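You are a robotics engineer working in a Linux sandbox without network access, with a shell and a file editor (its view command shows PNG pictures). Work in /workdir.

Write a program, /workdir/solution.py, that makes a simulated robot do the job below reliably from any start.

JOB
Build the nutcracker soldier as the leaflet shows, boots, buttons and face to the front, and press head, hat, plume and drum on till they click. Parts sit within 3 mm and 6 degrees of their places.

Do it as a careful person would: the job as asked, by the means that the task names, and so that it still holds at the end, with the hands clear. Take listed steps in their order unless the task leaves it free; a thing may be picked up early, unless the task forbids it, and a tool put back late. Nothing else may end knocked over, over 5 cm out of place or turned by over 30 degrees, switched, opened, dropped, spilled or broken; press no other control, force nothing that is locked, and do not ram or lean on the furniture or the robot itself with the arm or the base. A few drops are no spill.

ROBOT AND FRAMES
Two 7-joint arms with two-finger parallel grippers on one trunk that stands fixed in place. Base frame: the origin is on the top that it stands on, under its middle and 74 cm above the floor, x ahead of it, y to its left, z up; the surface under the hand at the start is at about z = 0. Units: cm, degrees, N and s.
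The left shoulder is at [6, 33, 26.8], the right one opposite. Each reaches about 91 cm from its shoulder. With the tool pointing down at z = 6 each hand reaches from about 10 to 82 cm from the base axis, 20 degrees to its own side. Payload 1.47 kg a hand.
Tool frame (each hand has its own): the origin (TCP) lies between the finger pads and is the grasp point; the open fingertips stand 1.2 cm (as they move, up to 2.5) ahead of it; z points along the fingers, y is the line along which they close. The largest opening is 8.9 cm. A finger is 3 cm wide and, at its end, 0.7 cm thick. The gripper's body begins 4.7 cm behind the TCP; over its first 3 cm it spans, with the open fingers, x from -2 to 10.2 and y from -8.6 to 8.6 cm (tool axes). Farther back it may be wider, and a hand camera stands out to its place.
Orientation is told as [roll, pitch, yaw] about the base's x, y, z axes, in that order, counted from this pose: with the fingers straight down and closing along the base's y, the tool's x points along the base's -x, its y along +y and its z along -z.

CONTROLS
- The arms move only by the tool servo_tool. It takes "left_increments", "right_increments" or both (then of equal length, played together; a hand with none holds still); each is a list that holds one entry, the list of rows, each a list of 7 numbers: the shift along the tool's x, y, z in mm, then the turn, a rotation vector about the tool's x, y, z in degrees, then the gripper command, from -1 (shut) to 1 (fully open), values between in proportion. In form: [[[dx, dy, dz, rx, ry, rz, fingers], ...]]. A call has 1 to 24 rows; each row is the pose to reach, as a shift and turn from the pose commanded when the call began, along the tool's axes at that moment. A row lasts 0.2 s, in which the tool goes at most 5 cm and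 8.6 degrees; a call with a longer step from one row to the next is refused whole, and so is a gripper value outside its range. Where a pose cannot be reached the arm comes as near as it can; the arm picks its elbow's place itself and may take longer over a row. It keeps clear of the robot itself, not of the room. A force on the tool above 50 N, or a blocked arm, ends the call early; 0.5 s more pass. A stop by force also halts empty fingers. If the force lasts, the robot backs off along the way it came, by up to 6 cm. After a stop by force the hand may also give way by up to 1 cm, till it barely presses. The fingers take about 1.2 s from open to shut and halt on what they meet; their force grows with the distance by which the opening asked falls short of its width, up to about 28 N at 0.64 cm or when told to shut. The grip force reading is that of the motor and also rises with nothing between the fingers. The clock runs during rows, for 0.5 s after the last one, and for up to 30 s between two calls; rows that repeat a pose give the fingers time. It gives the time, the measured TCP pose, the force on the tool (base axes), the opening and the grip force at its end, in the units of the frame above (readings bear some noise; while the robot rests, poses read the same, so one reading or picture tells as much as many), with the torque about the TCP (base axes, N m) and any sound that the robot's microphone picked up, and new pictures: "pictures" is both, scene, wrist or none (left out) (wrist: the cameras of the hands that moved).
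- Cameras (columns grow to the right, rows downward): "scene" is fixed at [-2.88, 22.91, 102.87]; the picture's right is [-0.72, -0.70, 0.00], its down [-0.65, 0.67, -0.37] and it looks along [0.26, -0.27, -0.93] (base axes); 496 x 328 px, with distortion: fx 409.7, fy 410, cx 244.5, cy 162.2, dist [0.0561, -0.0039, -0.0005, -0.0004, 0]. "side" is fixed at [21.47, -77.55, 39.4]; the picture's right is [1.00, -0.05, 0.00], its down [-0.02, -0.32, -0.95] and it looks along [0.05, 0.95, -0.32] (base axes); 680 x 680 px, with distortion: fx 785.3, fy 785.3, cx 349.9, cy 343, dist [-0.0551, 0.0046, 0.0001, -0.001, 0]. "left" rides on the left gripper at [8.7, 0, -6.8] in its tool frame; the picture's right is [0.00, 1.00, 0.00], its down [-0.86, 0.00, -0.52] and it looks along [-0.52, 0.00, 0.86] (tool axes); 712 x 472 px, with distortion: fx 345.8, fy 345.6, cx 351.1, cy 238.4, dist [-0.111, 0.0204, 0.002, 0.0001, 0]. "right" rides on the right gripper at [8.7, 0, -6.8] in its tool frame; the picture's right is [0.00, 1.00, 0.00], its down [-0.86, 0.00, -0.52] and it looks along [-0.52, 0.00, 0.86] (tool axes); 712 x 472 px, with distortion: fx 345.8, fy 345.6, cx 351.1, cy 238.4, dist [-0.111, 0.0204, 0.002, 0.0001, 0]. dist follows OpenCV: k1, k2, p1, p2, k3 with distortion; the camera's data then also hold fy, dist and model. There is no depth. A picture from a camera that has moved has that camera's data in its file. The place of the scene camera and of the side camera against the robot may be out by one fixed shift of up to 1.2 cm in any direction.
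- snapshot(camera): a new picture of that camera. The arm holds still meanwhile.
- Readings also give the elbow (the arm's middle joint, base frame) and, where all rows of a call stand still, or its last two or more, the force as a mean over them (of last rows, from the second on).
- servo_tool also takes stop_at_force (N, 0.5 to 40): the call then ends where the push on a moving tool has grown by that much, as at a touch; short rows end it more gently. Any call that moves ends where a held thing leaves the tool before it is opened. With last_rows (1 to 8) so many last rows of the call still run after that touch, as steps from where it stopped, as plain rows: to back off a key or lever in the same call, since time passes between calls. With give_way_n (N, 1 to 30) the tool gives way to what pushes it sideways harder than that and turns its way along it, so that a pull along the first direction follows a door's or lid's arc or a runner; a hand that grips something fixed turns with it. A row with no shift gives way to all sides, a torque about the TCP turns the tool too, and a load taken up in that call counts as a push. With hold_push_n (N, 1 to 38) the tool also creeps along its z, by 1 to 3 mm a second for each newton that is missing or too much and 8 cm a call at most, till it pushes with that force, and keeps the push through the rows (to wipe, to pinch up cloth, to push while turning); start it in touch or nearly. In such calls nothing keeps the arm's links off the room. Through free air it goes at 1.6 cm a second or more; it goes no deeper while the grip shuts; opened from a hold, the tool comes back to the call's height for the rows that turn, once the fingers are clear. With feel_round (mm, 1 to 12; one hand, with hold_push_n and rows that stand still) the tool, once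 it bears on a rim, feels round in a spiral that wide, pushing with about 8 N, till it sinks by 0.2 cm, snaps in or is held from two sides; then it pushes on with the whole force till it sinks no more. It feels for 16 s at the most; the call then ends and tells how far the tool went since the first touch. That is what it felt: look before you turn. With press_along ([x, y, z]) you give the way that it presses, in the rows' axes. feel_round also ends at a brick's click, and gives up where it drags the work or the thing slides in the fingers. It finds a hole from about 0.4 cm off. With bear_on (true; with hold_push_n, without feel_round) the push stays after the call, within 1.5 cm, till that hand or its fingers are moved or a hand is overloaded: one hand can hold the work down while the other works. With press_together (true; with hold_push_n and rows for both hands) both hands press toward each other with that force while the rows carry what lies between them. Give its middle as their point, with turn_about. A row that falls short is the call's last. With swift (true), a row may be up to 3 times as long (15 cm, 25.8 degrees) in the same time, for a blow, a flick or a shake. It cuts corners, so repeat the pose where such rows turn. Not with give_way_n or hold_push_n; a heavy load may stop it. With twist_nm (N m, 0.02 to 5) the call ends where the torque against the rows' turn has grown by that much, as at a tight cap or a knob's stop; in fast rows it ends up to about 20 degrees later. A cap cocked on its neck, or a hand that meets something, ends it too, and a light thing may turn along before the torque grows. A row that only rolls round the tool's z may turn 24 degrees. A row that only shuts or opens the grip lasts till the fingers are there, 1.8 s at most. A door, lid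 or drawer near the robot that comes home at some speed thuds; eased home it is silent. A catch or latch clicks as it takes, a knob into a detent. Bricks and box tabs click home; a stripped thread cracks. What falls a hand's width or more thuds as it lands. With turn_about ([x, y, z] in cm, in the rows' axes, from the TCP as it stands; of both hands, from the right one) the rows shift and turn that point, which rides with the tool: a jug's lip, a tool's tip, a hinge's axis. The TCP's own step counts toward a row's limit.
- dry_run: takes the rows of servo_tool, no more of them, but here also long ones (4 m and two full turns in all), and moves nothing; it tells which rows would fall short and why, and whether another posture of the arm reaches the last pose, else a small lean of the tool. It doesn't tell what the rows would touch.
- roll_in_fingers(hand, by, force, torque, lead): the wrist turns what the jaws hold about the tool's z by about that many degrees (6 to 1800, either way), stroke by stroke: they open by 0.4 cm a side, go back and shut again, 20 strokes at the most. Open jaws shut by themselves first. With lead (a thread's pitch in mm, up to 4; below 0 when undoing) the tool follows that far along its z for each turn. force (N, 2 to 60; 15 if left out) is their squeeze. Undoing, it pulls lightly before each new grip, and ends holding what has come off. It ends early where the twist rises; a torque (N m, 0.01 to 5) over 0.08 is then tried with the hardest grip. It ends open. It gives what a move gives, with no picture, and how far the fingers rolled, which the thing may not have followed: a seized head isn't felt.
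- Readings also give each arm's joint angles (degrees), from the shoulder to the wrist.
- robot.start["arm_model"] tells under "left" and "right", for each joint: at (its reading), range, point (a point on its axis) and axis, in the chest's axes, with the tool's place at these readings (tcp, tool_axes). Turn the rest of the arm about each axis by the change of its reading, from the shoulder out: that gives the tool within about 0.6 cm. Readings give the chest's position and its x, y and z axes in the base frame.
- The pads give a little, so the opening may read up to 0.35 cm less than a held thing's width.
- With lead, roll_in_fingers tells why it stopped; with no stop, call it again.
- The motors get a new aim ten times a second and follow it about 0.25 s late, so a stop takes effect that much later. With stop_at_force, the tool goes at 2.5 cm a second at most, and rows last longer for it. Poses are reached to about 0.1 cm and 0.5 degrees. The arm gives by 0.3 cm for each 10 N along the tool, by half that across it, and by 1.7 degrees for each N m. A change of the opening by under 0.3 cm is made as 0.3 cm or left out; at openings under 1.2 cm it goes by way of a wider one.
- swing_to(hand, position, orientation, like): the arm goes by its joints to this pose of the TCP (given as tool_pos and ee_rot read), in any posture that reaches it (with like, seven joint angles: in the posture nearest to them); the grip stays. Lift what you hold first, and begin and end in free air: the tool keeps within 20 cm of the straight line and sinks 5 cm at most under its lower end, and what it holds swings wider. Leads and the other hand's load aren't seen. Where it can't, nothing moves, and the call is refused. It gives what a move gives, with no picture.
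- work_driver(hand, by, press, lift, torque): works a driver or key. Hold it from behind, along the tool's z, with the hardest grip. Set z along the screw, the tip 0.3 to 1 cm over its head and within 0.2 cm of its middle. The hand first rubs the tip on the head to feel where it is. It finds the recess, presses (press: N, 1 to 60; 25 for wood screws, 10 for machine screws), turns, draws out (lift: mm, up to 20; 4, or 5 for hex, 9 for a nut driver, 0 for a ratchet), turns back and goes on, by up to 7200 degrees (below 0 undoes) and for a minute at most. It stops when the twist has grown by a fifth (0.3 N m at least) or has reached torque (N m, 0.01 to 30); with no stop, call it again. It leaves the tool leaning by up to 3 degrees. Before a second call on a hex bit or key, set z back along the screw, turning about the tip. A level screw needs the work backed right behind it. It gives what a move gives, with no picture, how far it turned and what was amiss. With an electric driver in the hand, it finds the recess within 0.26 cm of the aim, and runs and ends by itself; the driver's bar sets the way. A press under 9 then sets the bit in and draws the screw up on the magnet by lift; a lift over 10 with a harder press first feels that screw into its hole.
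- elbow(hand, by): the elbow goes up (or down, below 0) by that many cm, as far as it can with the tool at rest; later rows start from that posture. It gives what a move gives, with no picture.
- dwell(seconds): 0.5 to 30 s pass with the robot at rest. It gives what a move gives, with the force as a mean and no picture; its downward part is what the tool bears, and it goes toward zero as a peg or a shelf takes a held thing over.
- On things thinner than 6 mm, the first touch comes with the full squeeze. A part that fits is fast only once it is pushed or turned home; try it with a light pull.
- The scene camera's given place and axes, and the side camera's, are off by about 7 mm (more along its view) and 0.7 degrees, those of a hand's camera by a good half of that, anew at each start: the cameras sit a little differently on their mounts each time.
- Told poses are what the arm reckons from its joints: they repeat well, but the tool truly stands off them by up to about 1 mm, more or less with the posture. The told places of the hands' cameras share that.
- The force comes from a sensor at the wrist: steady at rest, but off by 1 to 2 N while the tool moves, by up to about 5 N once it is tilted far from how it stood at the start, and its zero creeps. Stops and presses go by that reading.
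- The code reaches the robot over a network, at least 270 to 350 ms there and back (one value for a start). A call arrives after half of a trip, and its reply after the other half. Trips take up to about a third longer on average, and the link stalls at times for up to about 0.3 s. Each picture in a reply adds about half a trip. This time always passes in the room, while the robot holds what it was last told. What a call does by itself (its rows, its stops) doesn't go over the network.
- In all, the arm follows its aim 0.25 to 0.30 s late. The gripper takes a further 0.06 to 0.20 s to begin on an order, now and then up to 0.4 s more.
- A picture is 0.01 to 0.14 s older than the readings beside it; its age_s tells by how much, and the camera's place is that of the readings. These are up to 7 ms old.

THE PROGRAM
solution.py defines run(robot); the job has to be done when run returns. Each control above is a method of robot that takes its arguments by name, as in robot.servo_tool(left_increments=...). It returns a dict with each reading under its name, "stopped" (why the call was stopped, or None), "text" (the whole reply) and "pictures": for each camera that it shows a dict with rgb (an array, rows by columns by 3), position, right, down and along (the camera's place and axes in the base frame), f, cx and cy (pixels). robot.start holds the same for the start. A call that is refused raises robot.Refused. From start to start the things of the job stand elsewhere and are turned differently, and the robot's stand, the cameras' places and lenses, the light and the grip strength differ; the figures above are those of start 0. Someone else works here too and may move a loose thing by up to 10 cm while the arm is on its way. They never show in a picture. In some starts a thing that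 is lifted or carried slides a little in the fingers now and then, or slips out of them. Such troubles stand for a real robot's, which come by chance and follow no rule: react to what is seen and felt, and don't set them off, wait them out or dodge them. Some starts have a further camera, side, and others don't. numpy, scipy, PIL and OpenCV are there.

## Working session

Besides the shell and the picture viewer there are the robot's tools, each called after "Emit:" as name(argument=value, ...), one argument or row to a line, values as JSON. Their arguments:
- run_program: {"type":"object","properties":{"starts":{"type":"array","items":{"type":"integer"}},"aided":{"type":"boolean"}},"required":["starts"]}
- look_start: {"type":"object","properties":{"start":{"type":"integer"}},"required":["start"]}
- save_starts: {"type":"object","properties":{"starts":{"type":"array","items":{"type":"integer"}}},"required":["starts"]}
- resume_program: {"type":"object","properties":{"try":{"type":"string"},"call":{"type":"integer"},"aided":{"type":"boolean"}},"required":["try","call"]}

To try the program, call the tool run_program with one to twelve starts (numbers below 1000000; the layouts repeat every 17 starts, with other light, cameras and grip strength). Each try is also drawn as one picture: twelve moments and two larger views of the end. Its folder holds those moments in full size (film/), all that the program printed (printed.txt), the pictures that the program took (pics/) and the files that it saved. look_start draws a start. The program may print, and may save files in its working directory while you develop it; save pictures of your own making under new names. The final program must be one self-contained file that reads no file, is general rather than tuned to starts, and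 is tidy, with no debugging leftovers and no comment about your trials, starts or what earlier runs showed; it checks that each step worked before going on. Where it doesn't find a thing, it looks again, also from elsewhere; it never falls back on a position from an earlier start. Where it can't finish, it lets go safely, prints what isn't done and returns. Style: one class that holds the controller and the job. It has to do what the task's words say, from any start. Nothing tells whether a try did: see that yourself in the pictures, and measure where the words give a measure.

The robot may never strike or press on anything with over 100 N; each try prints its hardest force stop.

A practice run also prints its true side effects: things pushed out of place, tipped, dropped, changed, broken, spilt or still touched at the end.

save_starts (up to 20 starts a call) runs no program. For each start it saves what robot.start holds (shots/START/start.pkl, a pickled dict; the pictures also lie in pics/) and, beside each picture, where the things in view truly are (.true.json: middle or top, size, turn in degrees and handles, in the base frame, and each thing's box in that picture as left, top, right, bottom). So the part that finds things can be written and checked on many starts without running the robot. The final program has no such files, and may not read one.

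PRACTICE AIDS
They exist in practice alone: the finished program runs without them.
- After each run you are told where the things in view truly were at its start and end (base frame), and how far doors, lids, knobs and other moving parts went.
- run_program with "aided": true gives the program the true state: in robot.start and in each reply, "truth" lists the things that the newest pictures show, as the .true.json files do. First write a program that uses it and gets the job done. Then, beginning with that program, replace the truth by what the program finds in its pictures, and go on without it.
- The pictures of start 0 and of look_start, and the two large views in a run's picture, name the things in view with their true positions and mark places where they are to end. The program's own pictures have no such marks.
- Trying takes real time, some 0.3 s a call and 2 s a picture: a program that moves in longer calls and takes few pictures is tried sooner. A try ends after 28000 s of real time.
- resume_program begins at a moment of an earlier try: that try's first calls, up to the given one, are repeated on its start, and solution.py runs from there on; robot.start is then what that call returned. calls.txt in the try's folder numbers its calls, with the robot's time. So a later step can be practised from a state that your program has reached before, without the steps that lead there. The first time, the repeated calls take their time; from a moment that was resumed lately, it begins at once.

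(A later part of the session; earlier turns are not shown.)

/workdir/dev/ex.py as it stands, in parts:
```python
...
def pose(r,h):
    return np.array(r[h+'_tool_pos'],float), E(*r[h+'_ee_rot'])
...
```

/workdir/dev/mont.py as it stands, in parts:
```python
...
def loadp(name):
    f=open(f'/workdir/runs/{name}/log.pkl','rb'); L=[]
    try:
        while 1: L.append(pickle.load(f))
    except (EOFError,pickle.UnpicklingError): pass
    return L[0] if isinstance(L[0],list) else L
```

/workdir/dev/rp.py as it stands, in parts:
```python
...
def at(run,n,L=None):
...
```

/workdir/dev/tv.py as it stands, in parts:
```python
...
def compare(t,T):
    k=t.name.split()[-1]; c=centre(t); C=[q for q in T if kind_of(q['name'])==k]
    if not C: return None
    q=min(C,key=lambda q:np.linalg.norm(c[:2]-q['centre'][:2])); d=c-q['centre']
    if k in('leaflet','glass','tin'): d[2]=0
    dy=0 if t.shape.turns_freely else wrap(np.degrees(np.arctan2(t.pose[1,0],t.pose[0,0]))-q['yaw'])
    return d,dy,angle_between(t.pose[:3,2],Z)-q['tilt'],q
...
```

```bash
cd /workdir/dev; grep -E " (one|other) arm " ../runs/030_start101/notes.txt | grep -vE " firm | base | hidden| line " | awk '$1>251' | cut -c1-110 | sed -e 's/  */ /g' | head -90; echo; awk '$1>270' ../runs/030_start1012/notes.txt | grep -vE " firm | base | hidden| line " | cut -c1-130| head -50
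```

```text
254 868 one arm slide 1.2 1.41 [ 0.12 0.02 0.01 -0.12 0.9 0. ] [ 0.4 0.3 -0.2]
255 870 one arm slide 0.8 1.06 [ 0.12 0.04 0.01 -0.27 0.88 -0. ] [0.4 0.2 0. ]
256 873 one arm slide 0.35 0.97 [ 0.33 0.02 0.01 -0.14 2.55 0. ] [ 0.9 -0.3 1.2]
261 885 one arm audit coat 0.77 [0.08 0.01 0.02] t 0.2 s -0.7 0.28
261 885 one arm audit one arm 0.89 [ 0.85 0.11 -0.17] t 5.5 s 0.1 2.91
261 885 one arm reach one arm 114 left -0.6 103
271 918 one arm audit coat 0.82 [ 0.01 -0.03 0.03] t 0.1 s 1.0 0.16
271 918 one arm gone one arm 0.4021164021164021
271 918 one arm recover ['one arm']
278 942 one arm refind one arm False [27.83 27.96 4.18] 0
287 974 one arm closely one arm False 3 [16.64 -1.9 11.6 ] 0
300 1019 one arm refind one arm False [23.1 -4.38 11.6 ] 1
303 1035 one arm closely one arm False 3 [23.08 -4.42 11.62] 1
308 1054 one arm refind one arm False [22.98 -4.43 11.63] 0
313 1075 one arm closely one arm False 3 [23.06 -4.44 11.61] 1
326 1121 one arm refind one arm False [23.1 -4.39 11.6 ] 0
332 1144 one arm closely one arm False 3 [23.03 -4.44 11.56] 0
336 1164 one arm refind one arm False [23.09 -4.43 11.6 ] 0
341 1183 one arm closely one arm False 3 [23.05 -4.38 11.63] 1
344 1190 one arm REFUSED swing_to it found no way there; nothing moved {'position': array([24., 14., 36.]), 'o
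356 1232 one arm refind one arm False [23.11 -4.42 11.59] 1
359 1248 one arm closely one arm True 3 [19.61 -5.8 5.68] 16
359 1248 one arm still lost []
361 1257 one arm recover ['one arm']
366 1278 one arm refind one arm False [23.06 -4.48 11.64] 1
369 1295 one arm closely one arm False 3 [23.05 -4.47 11.63] 0
382 1341 one arm refind one arm False [23.06 -4.45 11.6 ] 1
388 1365 one arm closely one arm False 3 [23.04 -4.43 11.58] 0
392 1385 one arm refind one arm False [23.04 -4.47 11.61] 0
397 1402 one arm closely one arm False 3 [23.12 -4.39 11.62] 1
410 1448 one arm refind one arm False [23.06 -4.43 11.59] 1
416 1473 one arm closely one arm False 3 [23.08 -4.46 11.56] 1
424 1500 one arm refind one arm False [23.1 -4.47 11.6 ] 1
427 1514 one arm closely one arm False 3 [23.09 -4.45 11.61] 0
439 1558 one arm refind one arm False [23.06 -4.41 11.61] 1
445 1582 one arm closely one arm False 3 [23.06 -4.41 11.64] 1
445 1582 one arm still lost ['one arm']
450 1605 next refind one arm False [23.09 -4.43 11.63] 0
455 1625 next closely one arm False 3 [23.1 -4.4 11.62] 2
468 1671 next refind one arm False [23.04 -4.45 11.58] 1
474 1695 next closely one arm False 3 [23.09 -4.39 11.59] 1
479 1716 next refind one arm False [23.03 -4.43 11.58] 0
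484 1736 next closely one arm False 3 [23.02 -4.43 11.57] 0
497 1782 next refind one arm False [23.04 -4.41 11.57] 0
503 1806 next closely one arm False 3 [23.06 -4.43 11.58] 1
511 1832 next refind one arm False [23.09 -4.43 11.6 ] 1
517 1855 next closely one arm False 3 [23.06 -4.45 11.59] 0
527 1891 next refind one arm False [23.08 -4.37 11.58] 1
533 1914 next closely one arm False 3 [23.02 -4.45 11.55] 1

271 999 one arm recover ['one arm']
277 1019 one arm refind one arm False [14.98 14.62  3.7 ] 165
284 1042 one arm closely one arm False 3 [14.7  14.54  3.68] 166
297 1087 one arm refind one arm True [14.74 14.56  3.7 ] 171
304 1109 one arm closely one arm False 3 [14.62 14.66  3.72] 165
309 1127 one arm refind one arm False [14.68 14.18  3.71] 167
314 1146 one arm closely one arm False 3 [14.78 13.85  3.79] 166
327 1192 one arm refind one arm False [14.79 14.18  3.75] 168
333 1217 one arm closely one arm False 3 [14.89 14.44  3.72] 167
338 1236 one arm refind one arm False [14.67 13.82  3.94] 167
346 1260 one arm closely one arm False 3 [14.58 14.43  3.81] 166
359 1306 one arm refind one arm False [44.57 68.77  3.7 ] 0
367 1330 one arm closely one arm False 3 [40.    8.92 11.6 ] 0
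367 1330 one arm still lost ['one arm']
```

```bash
cd /workdir/dev; export OMP_NUM_THREADS=1; python - <<'EOF'
from rp import *
L=loadp('030_start101')
for n in (206,210,212,213,214,219,220,221,222,237,238,245,246,247,248,255,256):
    b,v,r=at('030_start101',n,L); o=[]
    for name in ('one arm','coat'):
        q=compare(b.things[name],r['truth']); o.append('%s d%s y%.0f t%.0f'%(name,np.round(q[0],2),q[1],q[2]) if q else '')
    print(n,*o)
EOF
H=60 Z=6 python rp.py 030_start101 one_arm 213 219 220 221 222 246 247 248; grep -n "def compare" -A12 tv.py
```

```text
206 one arm d[ 0.04 -0.03 -0.  ] y-3 t0 coat d[ 0.04 -0.04 -0.03] y-0 t0
210 one arm d[ 0.02 -0.09 -0.01] y-1 t0 coat d[ 0.04 -0.04 -0.03] y-0 t0
212 one arm d[0.06 0.08 0.04] y-5 t0 coat d[ 0.04 -0.04 -0.03] y-0 t0
213 one arm d[ 0.06  0.02 -0.02] y-5 t0 coat d[ 0.02  0.03 -0.03] y-0 t0
214 one arm d[ 0.07  0.08 -0.02] y-5 t0 coat d[ 0.24 -0.07 -0.03] y-0 t-1
219 one arm d[0.09 0.12 0.02] y-6 t0 coat d[-0.07  0.06 -0.03] y1 t0
220 one arm d[ 0.08  0.09 -0.01] y-6 t0 coat d[ 0.02  0.08 -0.03] y2 t-1
221 one arm d[ 0.06  0.05 -0.02] y-6 t0 coat d[-0.01  0.02 -0.02] y2 t-0
222 one arm d[0.06 0.08 0.06] y-6 t0 coat d[ 0.27 -0.01 -0.11] y2 t-1
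237 one arm d[0.06 0.13 0.25] y-7 t0 coat d[ 0.1  -0.01 -0.04] y0 t0
238 one arm d[ 0.04  0.07 -0.01] y-5 t-1 coat d[ 0.01 -0.01 -0.04] y0 t0
245 one arm d[ 0.07  0.07 -0.04] y-5 t-1 coat d[-0.09  0.03 -0.04] y1 t0
246 one arm d[0.04 0.01 0.01] y-5 t-1 coat d[-0.08  0.13 -0.04] y1 t-1
247 one arm d[ 0.01  0.01 -0.  ] y-5 t-1 coat d[ 0.09 -0.06 -0.03] y2 t-1
248 one arm d[0.06 0.03 0.05] y-5 t-1 coat d[ 0.19 -0.08 -0.03] y1 t-1
255 one arm d[0.08 0.05 0.04] y-5 t-1 coat d[-0.03  0.02 -0.04] y1 t-1
256 one arm d[ 0.08  0.06 -0.03] y-5 t-1 coat d[ 0.16 -0.11 -0.03] y1 t-2
9:def compare(t,T):
10-    k=t.name.split()[-1]; c=centre(t); C=[q for q in T if kind_of(q['name'])==k]
11-    if not C: return None
12-    q=min(C,key=lambda q:np.linalg.norm(c[:2]-q['centre'][:2])); d=c-q['centre']
13-    if k in('leaflet','glass','tin'): d[2]=0
14-    dy=0 if t.shape.turns_freely else wrap(np.degrees(np.arctan2(t.pose[1,0],t.pose[0,0]))-q['yaw'])
15-    return d,dy,angle_between(t.pose[:3,2],Z)-q['tilt'],q
16-def scene(b): return [one for t in b.opaque() for one in placed(t.shape.solids,t.pose)]
17-def overlay(b,v,names=None):
18-    im=v.rgb.copy(); sc=scene(b)+v.robot
19-    for t in b.things.values():
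20-        if t.pose is None or names and t.name not in names: continue
21-        e=model_edges(placed(t.shape.solids,t.pose),sc,v,b.camera(v))
```

View /workdir/view/a.png

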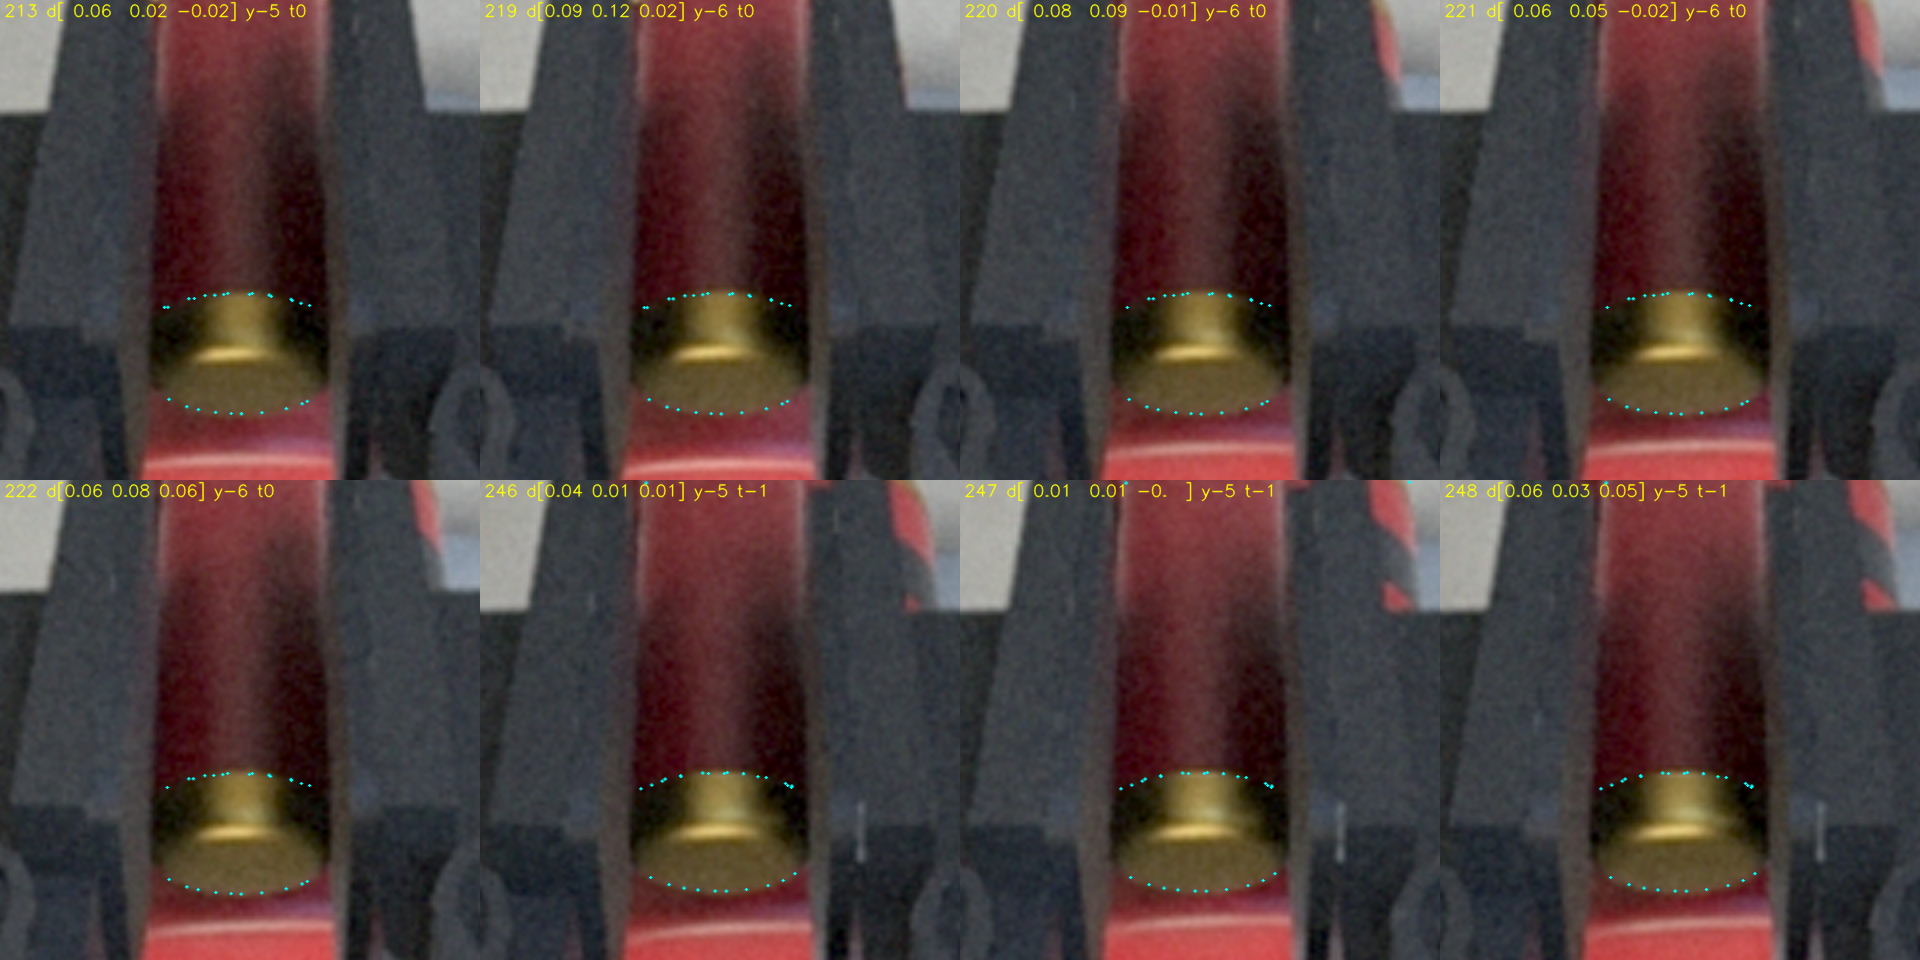

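```bash
cd /workdir/dev; sed -n 60,262p p3_vision.py
```

```text
            total += (gain * area).sum(1)
            shown += (free * area).sum(1)
        return total, shown

    def key_spots(self, paints, height, views, region, slabs, size=0.0):
        """The places of a region ((x0, x1), (y0, y1)) where paints stand out most at this height."""
        places = np.stack(np.meshgrid(*(np.arange(*span, 0.5) for span in region), [height]), -1)[:, :, 0]
        places[..., 2] += floor_under(places, slabs)
        total = np.zeros(places.shape[:2])
        for view in views:
            cells = grid_cells(self.camera(view), places)
            total += np.max([gain_at(view, paint, *cells)[0] for paint in paints], axis=0).clip(-0.7)
        total = ndimage.gaussian_filter(total, max(1.5, 0.4 * size))
        peaks = (total == ndimage.maximum_filter(total, 5)) & (total >= min(0.2 * total.max(), total.max()))
        return places[peaks][np.argsort(-total[peaks])[:8], :2]

    def refine_rests(self, shape_, rests, spread, views, slabs=(), tilts=(0, 180)):
        """Improves rests by random search; gives the poses of the best few that differ."""
        def merit_of(some, thinning):
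            return in_chunks(lambda part: self.likeness(shape_, resting(shape_, part, slabs), views, thinning)[0],
                             some.reshape(-1, 5), 600).reshape(some.shape[:-1])

        rests = np.tile(rests, (1 + 600 // len(rests), 1)).astype(float)
        rests[:, :2] += spread[:2] * self.random.normal(size=(len(rests), 2))
        merit = merit_of(rests, 6)
        for keep, scale, thinning in ((14, 1, 6), (10, 0.7, 4), (6, 0.4, 2), (6, 0.3, 2), (4, 0.12, 1)):
            rests = rests[distinct(shape_, resting(shape_, rests, slabs), merit, keep)]
            noise = np.insert(self.random.normal(size=(len(rests), 24, 5)), 0, 0, axis=1)
            rests = rests[:, None] + scale * noise * spread
            rests[..., 3] = rests[..., 3].clip(*tilts)
            merit = merit_of(rests, thinning)
            rests, merit = rests[np.arange(len(rests)), merit.argmax(1)], merit.max(1)
            if scale == 0.4 and shape_.tilts:
                best, leans = rests[np.argsort(-merit)[:2]], (0,)
                if spread[3]:
                    best, leans = np.vstack([best, end_for_end(shape_, best)]), (0, -10, 10)
                rests = np.array([(*rest[:3], np.clip(rest[3] + lean, *tilts), spin) for rest in best
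                                  for lean in leans for spin in range(0, 1 if shape_.turns_freely else 360, 10)])
                merit = merit_of(rests, thinning)
        return list(resting(shape_, rests, slabs))

    def guesses(self, thing, views, region):
        """Likely poses of a thing in a region, standing, lying or in the rack, the best first.

        A part that was lost may have fallen: onto the rack or the plinth, or to any tilt.
        """
        shape_, poses, fallen = thing.shape, [], thing.lost and thing.kind in STEPS
        slabs = [self.things["rack"], self.things["plinth"]] if fallen else []
        paints, height = shape_.key
        turns, swivel = ([0], 0) if shape_.turns_freely else (np.arange(0, 360, 20), 15)
        stands = [pose for stand in self.rack_stands(thing) for pose in stand @ spins(Z, turns)]
        if stands and thing.name in ("staff", "plume") and not fallen:
            merit, shown = self.likeness(shape_, np.array(stands), views)
            if (merit / (shown + 1)).max() > 0.3:
                return stands[merit.argmax()][None]
        if thing.name == "leaflet":
            rests = product(*(np.arange(*span, 1.5) for span in region), range(-105, -70, 6), [0], [0])
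            poses += self.refine_rests(shape_, np.array(list(rests)), (0.7, 0.7, 3, 0, 0), views)
        elif thing.name not in ("staff", "plume"):
            size = np.ptp(shape_.corners[:, 0])
            spots, wide = self.key_spots(paints, height, views, region, slabs, size), max(0.5, size / 7)
            for tilt in (0, 180) if fallen and thing.kind not in RACK_HOLES else (0,):
                rests = np.array([(*spot, heading, tilt, 0) for spot in spots for heading in turns])
                poses += self.refine_rests(shape_, rests, (wide, wide, swivel, 0, 0), views, slabs)
        if shape_.tilts:
            spots = self.key_spots(paints, max(shape_.width / 2, 1.0), views, region, slabs)
            lying = ((65, 90, 110) if np.ptp(shape_.tilts) > 50 else (90,), shape_.tilts)
            for tilts, limits in [lying] + [((35, 70, 110, 145), (15, 165))] * fallen:
                rests = np.array([(*spot, heading, tilt, spin) for spot in spots for heading in range(0, 360, 20)
                                  for tilt in tilts for spin in (0, 90, 180, 270)[:len(turns)]])
                poses += self.refine_rests(shape_, rests, (0.6, 0.6, 10, 6, 2 * swivel), views, slabs, limits)
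        poses = np.array(poses + stands + [pose for seat in self.free_seats(thing)
                                           for pose in self.goal(seat) @ spins(Z, turns)])
        merit = self.likeness(shape_, poses, views)[0]
        best = distinct(shape_, poses, merit, 6 if fallen else 4)
        return poses[best[merit[best] >= min(0.6 * merit.max(), merit.max())]]

    def choose(self, thing, poses, views):
        """Gives the thing that pose which, once fitted, agrees best in colours and edges.

        Tells whether that agreement is good enough to trust.
        """
        results = []
        for pose in poses:
            self.shift_stack(thing, pose)
            share = self.fit([self.at_rest(thing)], views, (4, 2))[0]
            merit, shown = self.likeness(thing.shape, thing.pose[None], views)
            results.append((merit[0] * share, thing.pose, share > 0.5 and merit[0] > 0.3 * shown[0] + 30))
        _, pose, trusted = max(results, key=lambda result: result[0])
        self.shift_stack(thing, pose)
        return trusted

    def find_spin(self, thing, views, grouping):
        """Fits a part as it is, and turned about its axis to where the colours of its marks show.

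        Shadows on the table can look like marks, so there the edges have the say. A held part
        seldom rolls, so that needs strong signs. Gives the share of the edges that is found.
        """
        poses = [thing.pose]
        if thing.shape.marks:
            self.backdrop(views, skip=[thing.name])
            for view in views:
                self.cover(view, thing, thing.shape.body)
            turned = thing.pose @ spins(Z, np.arange(0, 360, 3))
            merit = ndimage.gaussian_filter1d(self.likeness(thing.shape.marks, turned, views)[0], 0.7, mode="wrap")
            least = 0.35 * merit.max() + 0.65 * min(np.median(merit), 0)
            while len(poses) < 13 and merit.max() > least:
                poses.append(turned[merit.argmax()])
                merit[(merit.argmax() + np.arange(-4, 5)) % len(merit)] = -np.inf
        results = []
        for pose in poses:
            self.shift_stack(thing, pose)
            group = grouping(thing)
            share = self.fit([group], views, (5, 3, 2))[0]
            colours = self.likeness(thing.shape.marks, thing.pose[None], views)[0][0] if thing.shape.marks else 0
            trust, doubt = 0.07 if thing.seat or thing.hand else 0.02, 25 if thing.hand else 3
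            results.append((group.score + trust * colours - doubt * bool(results), share, thing.pose))
        _, share, pose = max(results, key=lambda result: result[0])
        self.shift_stack(thing, pose)
        return share

    def rack_stands(self, thing):
        """The poses in which the rack's holes hold this thing."""
        rack = self.things["rack"].pose
        if rack is None or thing.kind not in RACK_HOLES:
            return []
        return [rack @ shift(x, *RACK_HOLES[thing.kind]) for x in (-3, 3)]

    def free_seats(self, thing):
        """The seats for this kind of part that are empty and whose base is in place."""
        return [seat for seat in STEPS.get(thing.kind, [])
                if (seat.base == "plinth" or self.things[seat.base].seat)
                and all(other.seat is not seat for other in self.things.values())]

    def stack(self, thing):
        """A thing and all that is seated on it, each base before what it bears."""
        return [thing] + [rider for other in self.things.values() if other.seat and other.seat.base == thing.name
                          for rider in self.stack(other)]

    def shift_stack(self, thing, pose):
        step = pose @ inverse(thing.pose)
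        for rider in self.stack(thing):
            rider.pose = step @ rider.pose

    def at_rest(self, thing):
        """A thing that rests, and how far it may be off: seated, standing, set in a hole or lying."""
        middle, axis = self.middle(thing), thing.pose[:3, 2]
        if thing.seat:
            pivot, slack = thing.pose @ shift(z=thing.shape.joint), thing.shape.play
        elif abs(axis[2]) > 0.999 and (not thing.shape.tilts or transform(thing.pose, thing.shape.corners)[:, 2].min() < 0.1):
            pivot, slack = shift(*middle), (1, 1, 0.004, 0.03, 0.03, 15)
        elif abs(axis[2]) > 0.97:
            pivot, slack = thing.pose @ shift(z=1.2), (0.2, 0.2, 0.06, 1.5, 1.5, 15)
        else:
            level = unit(np.cross(Z, axis))
            pivot, slack = frame(level, np.cross(axis, level), axis, middle), (0.5, 0.12, 0.5, 2.5, 5, 15)
        return Record(things=self.stack(thing), frame=pivot,
                      slack=np.array(slack) * [1, 1, 1, 1, 1, 0.001 if thing.shape.turns_freely else 1])

    def fit(self, groups, views, reaches, calibrate=False):
        """Fits groups of things to the edges in the views; gives each one's share of edges found.

        The things of a group move as one, with a slack along and about the axes of its frame,
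        and the group is given a score, which counts the edges found against those missed.
        With calibrate, each picture and each camera's mount may be slightly off as well.
        """
        count = len(groups)
        frames = ([group.frame for group in groups] + [view.off for view in views]
                  + [self.mount[hand] for hand in HANDS])
        priors = frames[:count] + [np.eye(4) if calibrate else view.off for view in views] + frames[-2:]
        members = [(g, thing, inverse(group.frame) @ thing.pose)
                   for g, group in enumerate(groups) for thing in group.things]
        for reach in reaches:
            give = 1.0 if calibrate else 1e-3
            stiffness = np.concatenate([*(group.slack for group in groups),
                                        *[give * ARM_SLACK * (0.4 if reach > 4 else 1)] * len(views),
                                        *[give * MOUNT_SLACK] * 2]) ** -2.0
            scene = [one for thing in self.opaque() for one in placed(thing.shape.solids, thing.pose)]
            matches = []
            for (v, view), (g, thing, _) in product(enumerate(views), members):
                edges = model_edges(placed(thing.shape.solids, thing.pose), scene + view.robot, view, self.camera(view))
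                if len(edges.spots) >= 8:
                    match_edges(view, edges, reach)
                    edges.points = transform(inverse(frames[g]), edges.points)
                    matches.append((view, edges, (g, count + v, count + len(views) + HANDS.index(view.hand))))
            for width in np.maximum(reach / np.array([2.5, 4.0, 6.0]), 0.6):
                normal = np.diag(stiffness)
                pull = -stiffness * np.concatenate([untwist(inverse(a) @ b) for a, b in zip(priors, frames)])
                for view, edges, (g, v, m) in matches:
                    rates = edge_rates(view, edges, inverse(view.tool @ frames[m] @ frames[v]) @ frames[g])
                    slots = np.add.outer(6 * np.array([g, v, m]), np.arange(6)).ravel()
                    weight = EDGE_WEIGHT * edges.weight / (1 + (edges.miss / width) ** 2) ** 1.5
                    normal[np.ix_(slots, slots)] += rates.T @ (weight[:, None] * rates)
                    pull[slots] += rates.T @ (weight * edges.miss)
                steps = np.linalg.solve(normal, pull).reshape(-1, 6)
                frames = [pose @ twist(step) for pose, step in zip(frames, steps)]
            for g, thing, offset in members:
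                thing.pose = frames[g] @ offset
            if calibrate:
                self.mount.update(zip(HANDS, frames[-2:]))
                for view, pose in zip(views, frames[count:]):
                    view.off = pose
        shares = []
```

```bash
cd /workdir/dev; export OMP_NUM_THREADS=1; sed -n '/^def shape(/,/^    "drum"/p' p0b_shapes.py | grep -vE "^\s+(rod|lathe|block|\[)" | head -90; python - <<'EOF'
from rp import *
L=loadp('030_start1012')
for n in (221,248,252,259,264,267,271,284):
    try:
        b,v,r=at('030_start1012',n,L); q=compare(b.things['one arm'],r['truth']); print(n,np.round(b.things['one arm'].pose[:3,2],2),np.round(q[0],2),q[3])
    except Exception as e: print(n,e)
EOF
```

```text
def shape(body, bounds, key, balls=(), marks=(), grain=0.45, **traits):
    """A kind of thing.

    body: how it looks. marks: what on the body shows which way it is turned. bounds: the room it
    takes. key: a paint and the height on its axis where that paint stands out. balls: (x, y, z,
    radius) that cover it while it is carried.
    """
    solids = [*body, *marks]
    corners = np.vstack([one.points for one in solids])
    traits = {"turns_freely": False, "tilts": None, "width": 0.0, "front": (Z, 180), "joint": 1.0,
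              "play": (0.04, 0.04, 0.3, 1.0, 1.0, 10.0), **traits}
    return Record(solids=solids, body=body, marks=marks and sampled(marks, solids, 0.12), bounds=bounds, key=key,
                  balls=np.array(balls), corners=corners[ConvexHull(corners).vertices], height=corners[:, 2].max(),
                  **vars(sampled(solids, solids, grain)), **traits)


def column(z0, z1, radius):
    count = 1 + int(np.ceil((z1 - z0) / radius))
    return [(0, 0, z, 1.1 * radius) for z in np.linspace(z0, z1, count)]


def drum_balls(z0, z1, radius):
    return [((radius - 0.7) * np.cos(angle), (radius - 0.7) * np.sin(angle), z, 0.85)
            for angle in np.arange(12) * np.pi / 6 for z in np.linspace(z0 + 0.7, z1 - 0.7, 3)]


PLINTH_TOP, RACK_TOP = 1.8, 2.4
ARM_PEG = shift(z=6.0) @ turn(Y, -90)
BOARD = shift(0, -9.65, 0) @ turn(X, -30)

# tilts: the range in which a thing may lie. width and shaft: the diameter and the stretch of
# the axis where it can be gripped. holds: the heights at which the pads are tried. front: where
# the marks face that show its turn, and up to what angle from there they are easily seen. joint
# and play: the height of its joint, and how far it can be off there along and about its axes.
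SHAPES = {
    "leaflet": shape(
                ((12.5, 19.7), (4.1, 9.5), GREEN), ((5, 11), (2.2, 3.6), GREEN), ((-19, -13), (18.6, 20.4), GREEN),
                ((6.5, 9.7), (6.6, 9.1), RED), ((-0.8, 1.2), (21.4, 23.6), RED), ((7.2, 9), (10.7, 12.3), BLACK),
                ((-17.4, -15.1), (6.2, 8.4), BLACK), ((-14.7, -12.6), (11.8, 14), BLACK))],
        ([GREEN], 0.0), grain=0.7),
    "tin": shape([rod(0, 11.8, 5.4, BUSY)], [bound(0, 12.3, 6.0)], ([BUSY], 10.0), grain=1.3, turns_freely=True),
    "glass": shape([rod(2, 17, 0.9, BRUSHES), rod(17, 23, 0.9, BUSY)], [bound(0, 25, 7.0)], ([BRUSHES], 10.0),
                   grain=0.6, turns_freely=True),
    "rack": shape(
        + [bore(x, y, RACK_TOP, radius) for x in (-3, 3) for y, radius in ((-7, 0.43), (0, 0.9))],
    "plinth": shape(
        ([GREEN], PLINTH_TOP), grain=0.5,
        marks=[block((-6.6, 6.6), (-5.22, -5.1), (0.65, 1.1), GOLD), peg(PLINTH_TOP, 3.1, at=shift(4.3, -2.8)),
               bore(1.25, 0.8, PLINTH_TOP, 0.43), bore(-1.25, 0.8, PLINTH_TOP, 0.43),
               bore(-5.6, -1.2, PLINTH_TOP, 0.33)]),
    "leg": shape(
        ([BLACK], 3.0), column(2.2, 7.4, 1.05) + column(0.45, 1.2, 0.4) + column(8.4, 9.15, 0.4)
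        + [(x, -1.5, 1.9, 0.6) for x in (-0.4, 0.4)],
        marks=[block((-0.9, 0.9), (-2.05, -0.2), (1.35, 2.33), BLACK, rounding=0.38)],
        grain=0.3, tilts=(50, 130), width=2.1, shaft=(1.4, 8.3), holds=(7.0, 6.1, 5.2, 4.0, 2.8), front=(-Y, 100)),
    "coat": shape(
         peg(6.4, 7.7)],
        marks=[block((-0.57, 0.57), (-2.67, -2.3), (1.1, 2.2), GOLD)]
        + [dot(2.63, side * angle, z, size, paint) for side in (-1, 1) for angle, z, size, paint in
           ((90, 5.1, 0.43, HOLE), (31.5, 5.15, 0.25, GOLD), (27.2, 4.07, 0.25, GOLD), (22.7, 3.0, 0.25, GOLD))]
        + [rod(z - 0.08, z + 0.08, 2.625, GOLD, arc=(-22, 22)) for z in (3.0, 4.07, 5.15)],
        grain=0.3, tilts=(88, 92), width=5.2, shaft=(2.3, 6.1), holds=(4.6, 3.8), front=(-Y, 55),
        play=(0.1, 0.1, 0.3, 0.7, 0.7, 4.0)),
    "arm": shape(
        column(0.8, 6.6, 0.82) + [(x, 0, 6, 0.45) for x in (-1.3, -2.05)],
        marks=[peg(0.6, 2.46, chamfer=0.17, at=ARM_PEG)],
        grain=0.25, tilts=(85, 105), width=1.65, shaft=(0.5, 7.2), holds=(5.9, 5.0, 4.1, 3.4, 2.2), front=(-X, 100),
        joint=6.0, play=(0.3, 0.03, 0.04, 5.0, 1.0, 0.5)),
    "head": shape(
        drum_balls(0, 3.8, 2.2) + column(4.0, 4.7, 0.4) + [(0, -2.2, 2.25, 0.6)],
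        marks=[rod(0.32, 3.7, 2.19, WHITE, arc=(70, 290)),
        + [dot(2.12, side * 23.3, 2.72, 0.23, BLUE) for side in (-1, 1)],
        grain=0.28, tilts=(86, 94), width=4.3, shaft=(0.3, 3.7), holds=(1.8, 2.3, 2.8), front=(-Y, 70)),
    "hat": shape(
        tilts=(88, 92), turns_freely=True, width=4.6, shaft=(0.2, 3.6), holds=(1.9, 2.4, 2.9)),
    "drum": shape(
221 [-0.98 -0.18 -0.  ] [-0.03  0.04  0.03] {'name': 'soldier arm', 'centre': [12.5, 24.9, 0.7], 'size': [3.3, 1.7, 7.4], 'yaw': -80.0, 'tilt': 90, 'foot_top_z': [-0.5, 1.9]}
248 [-0.98 -0.18  0.  ] [-0.03 -0.    0.02] {'name': 'soldier arm', 'centre': [12.5, 24.9, 0.7], 'size': [3.3, 1.7, 7.4], 'yaw': -80.0, 'tilt': 90, 'foot_top_z': [-0.5, 1.9]}
252 [-0.98 -0.18  0.  ] [-0.04  0.01 -0.02] {'name': 'soldier arm', 'centre': [12.5, 24.9, 4.7], 'size': [3.3, 1.7, 7.4], 'yaw': -79.0, 'tilt': 90, 'foot_top_z': [3.6, 5.8]}
259 [-0.    1.    0.02] [0.07 0.04 0.4 ] {'name': 'soldier arm', 'centre': [20.7, -0.8, 3.4], 'size': [3.3, 1.7, 7.4], 'yaw': 176.0, 'tilt': 109, 'foot_top_z': [1.1, 5.8]}
264 [-0.11  0.03 -0.99] [0.05 0.14 0.03] {'name': 'soldier arm', 'centre': [42.8, 0.3, 22.1], 'size': [3.3, 1.7, 7.4], 'yaw': 36.0, 'tilt': 173, 'foot_top_z': [18.3, 25.9]}
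267 [-0.11  0.03 -0.99] [0.02 0.19 0.05] {'name': 'soldier arm', 'centre': [42.9, 0.3, 22.1], 'size': [3.3, 1.7, 7.4], 'yaw': 36.0, 'tilt': 173, 'foot_top_z': [18.4, 25.9]}
271 [0. 0. 1.] [ 0.59 -0.17 -0.  ] {'name': 'soldier arm', 'centre': [14.0, 13.9, 3.7], 'size': [3.3, 1.7, 7.4], 'yaw': 21.0, 'tilt': 180, 'foot_top_z': [0.0, 7.4]}
284 [-0.09 -0.24 -0.97] [0.2  0.52 0.12] {'name': 'soldier arm', 'centre': [14.0, 13.9, 3.7], 'size': [3.3, 1.7, 7.4], 'yaw': 21.0, 'tilt': 180, 'foot_top_z': [0.0, 7.4]}
```

```bash
cd /workdir/dev; ls; wc -l p*.py; ls /workdir/runs | tail -15
```

```text
__pycache__
au.py
bak.sh
c1.py
c2.py
c3.py
c4.py
cal0.pkl
cal14.pkl
cal15.pkl
cal16.pkl
cal2.pkl
cal3.pkl
cal4.pkl
cal9.pkl
chk.py
core.py
dev.py
dims.py
e.py
e1.py
e10.py
e11.py
e12.py
e13.py
e14.py
e15.py
e16.py
e17.py
e2.py
e3.py
e4.py
e5.py
e6.py
e7.py
e8.py
e9.py
e_.py
ed.py
ex.py
fb.py
final.py
final_023.py
full.py
lay0.pkl
lay1.pkl
lay10.pkl
lay11.pkl
lay12.pkl
lay13.pkl
lay14.pkl
lay15.pkl
lay16.pkl
lay2.pkl
lay3.pkl
lay4.pkl
lay5.pkl
lay6.pkl
lay8.pkl
lay9.pkl
lg.py
mem.py
mem2.py
mk.sh
mont.py
notes.txt
o1
o2
p0_head.py
p0b_shapes.py
p1_class.py
p2_motion.py
p3_vision.py
p4_job.py
p5_do.py
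q1.py
q10.py
q11.py
q12.py
q13.py
q14.py
q15.py
q16.py
q17.py
q18.py
q19.py
q2.py
q20.py
q21.py
q22.py
q23.py
q24.py
q25.py
q26.py
q27.py
q28.py
q29.py
q3.py
q30.py
q31.py
q32.py
q33.py
q34.py
q35.py
q36.py
q37.py
q38.py
q39.py
q4.py
q40.py
q41.py
q42.py
q43.py
q5.py
q6.py
q7.py
q8.py
q9.py
res.py
resume.txt
rows.pkl
rows2.pkl
rp.py
shapes0.py
st.py
stub.py
survey.py
t1.py
t10.py
t11.py
t12.py
t13.py
t14.py
t15.py
t16.py
t17.py
t2.py
t3.py
t4.py
t5.py
t6.py
t7.py
t8.py
t9.py
te.py
tm.py
tour.py
tp.py
tq.py
tq2.py
tq3.py
tr.py
tr2.py
truth.py
tt.py
tv.py
tva.sh
vis0.py
x1.py
x2.py
   277 p0_head.py
   458 p0b_shapes.py
    21 p1_class.py
   407 p2_motion.py
   307 p3_vision.py
   376 p4_job.py
   539 p5_do.py
  2385 total
028_start5
029_start0
029_start1
029_start3
029_start4
030_start101
030_start1010
030_start1011
030_start1012
030_start106
030_start107
030_start108
030_start110
030_start111
030_start112
```

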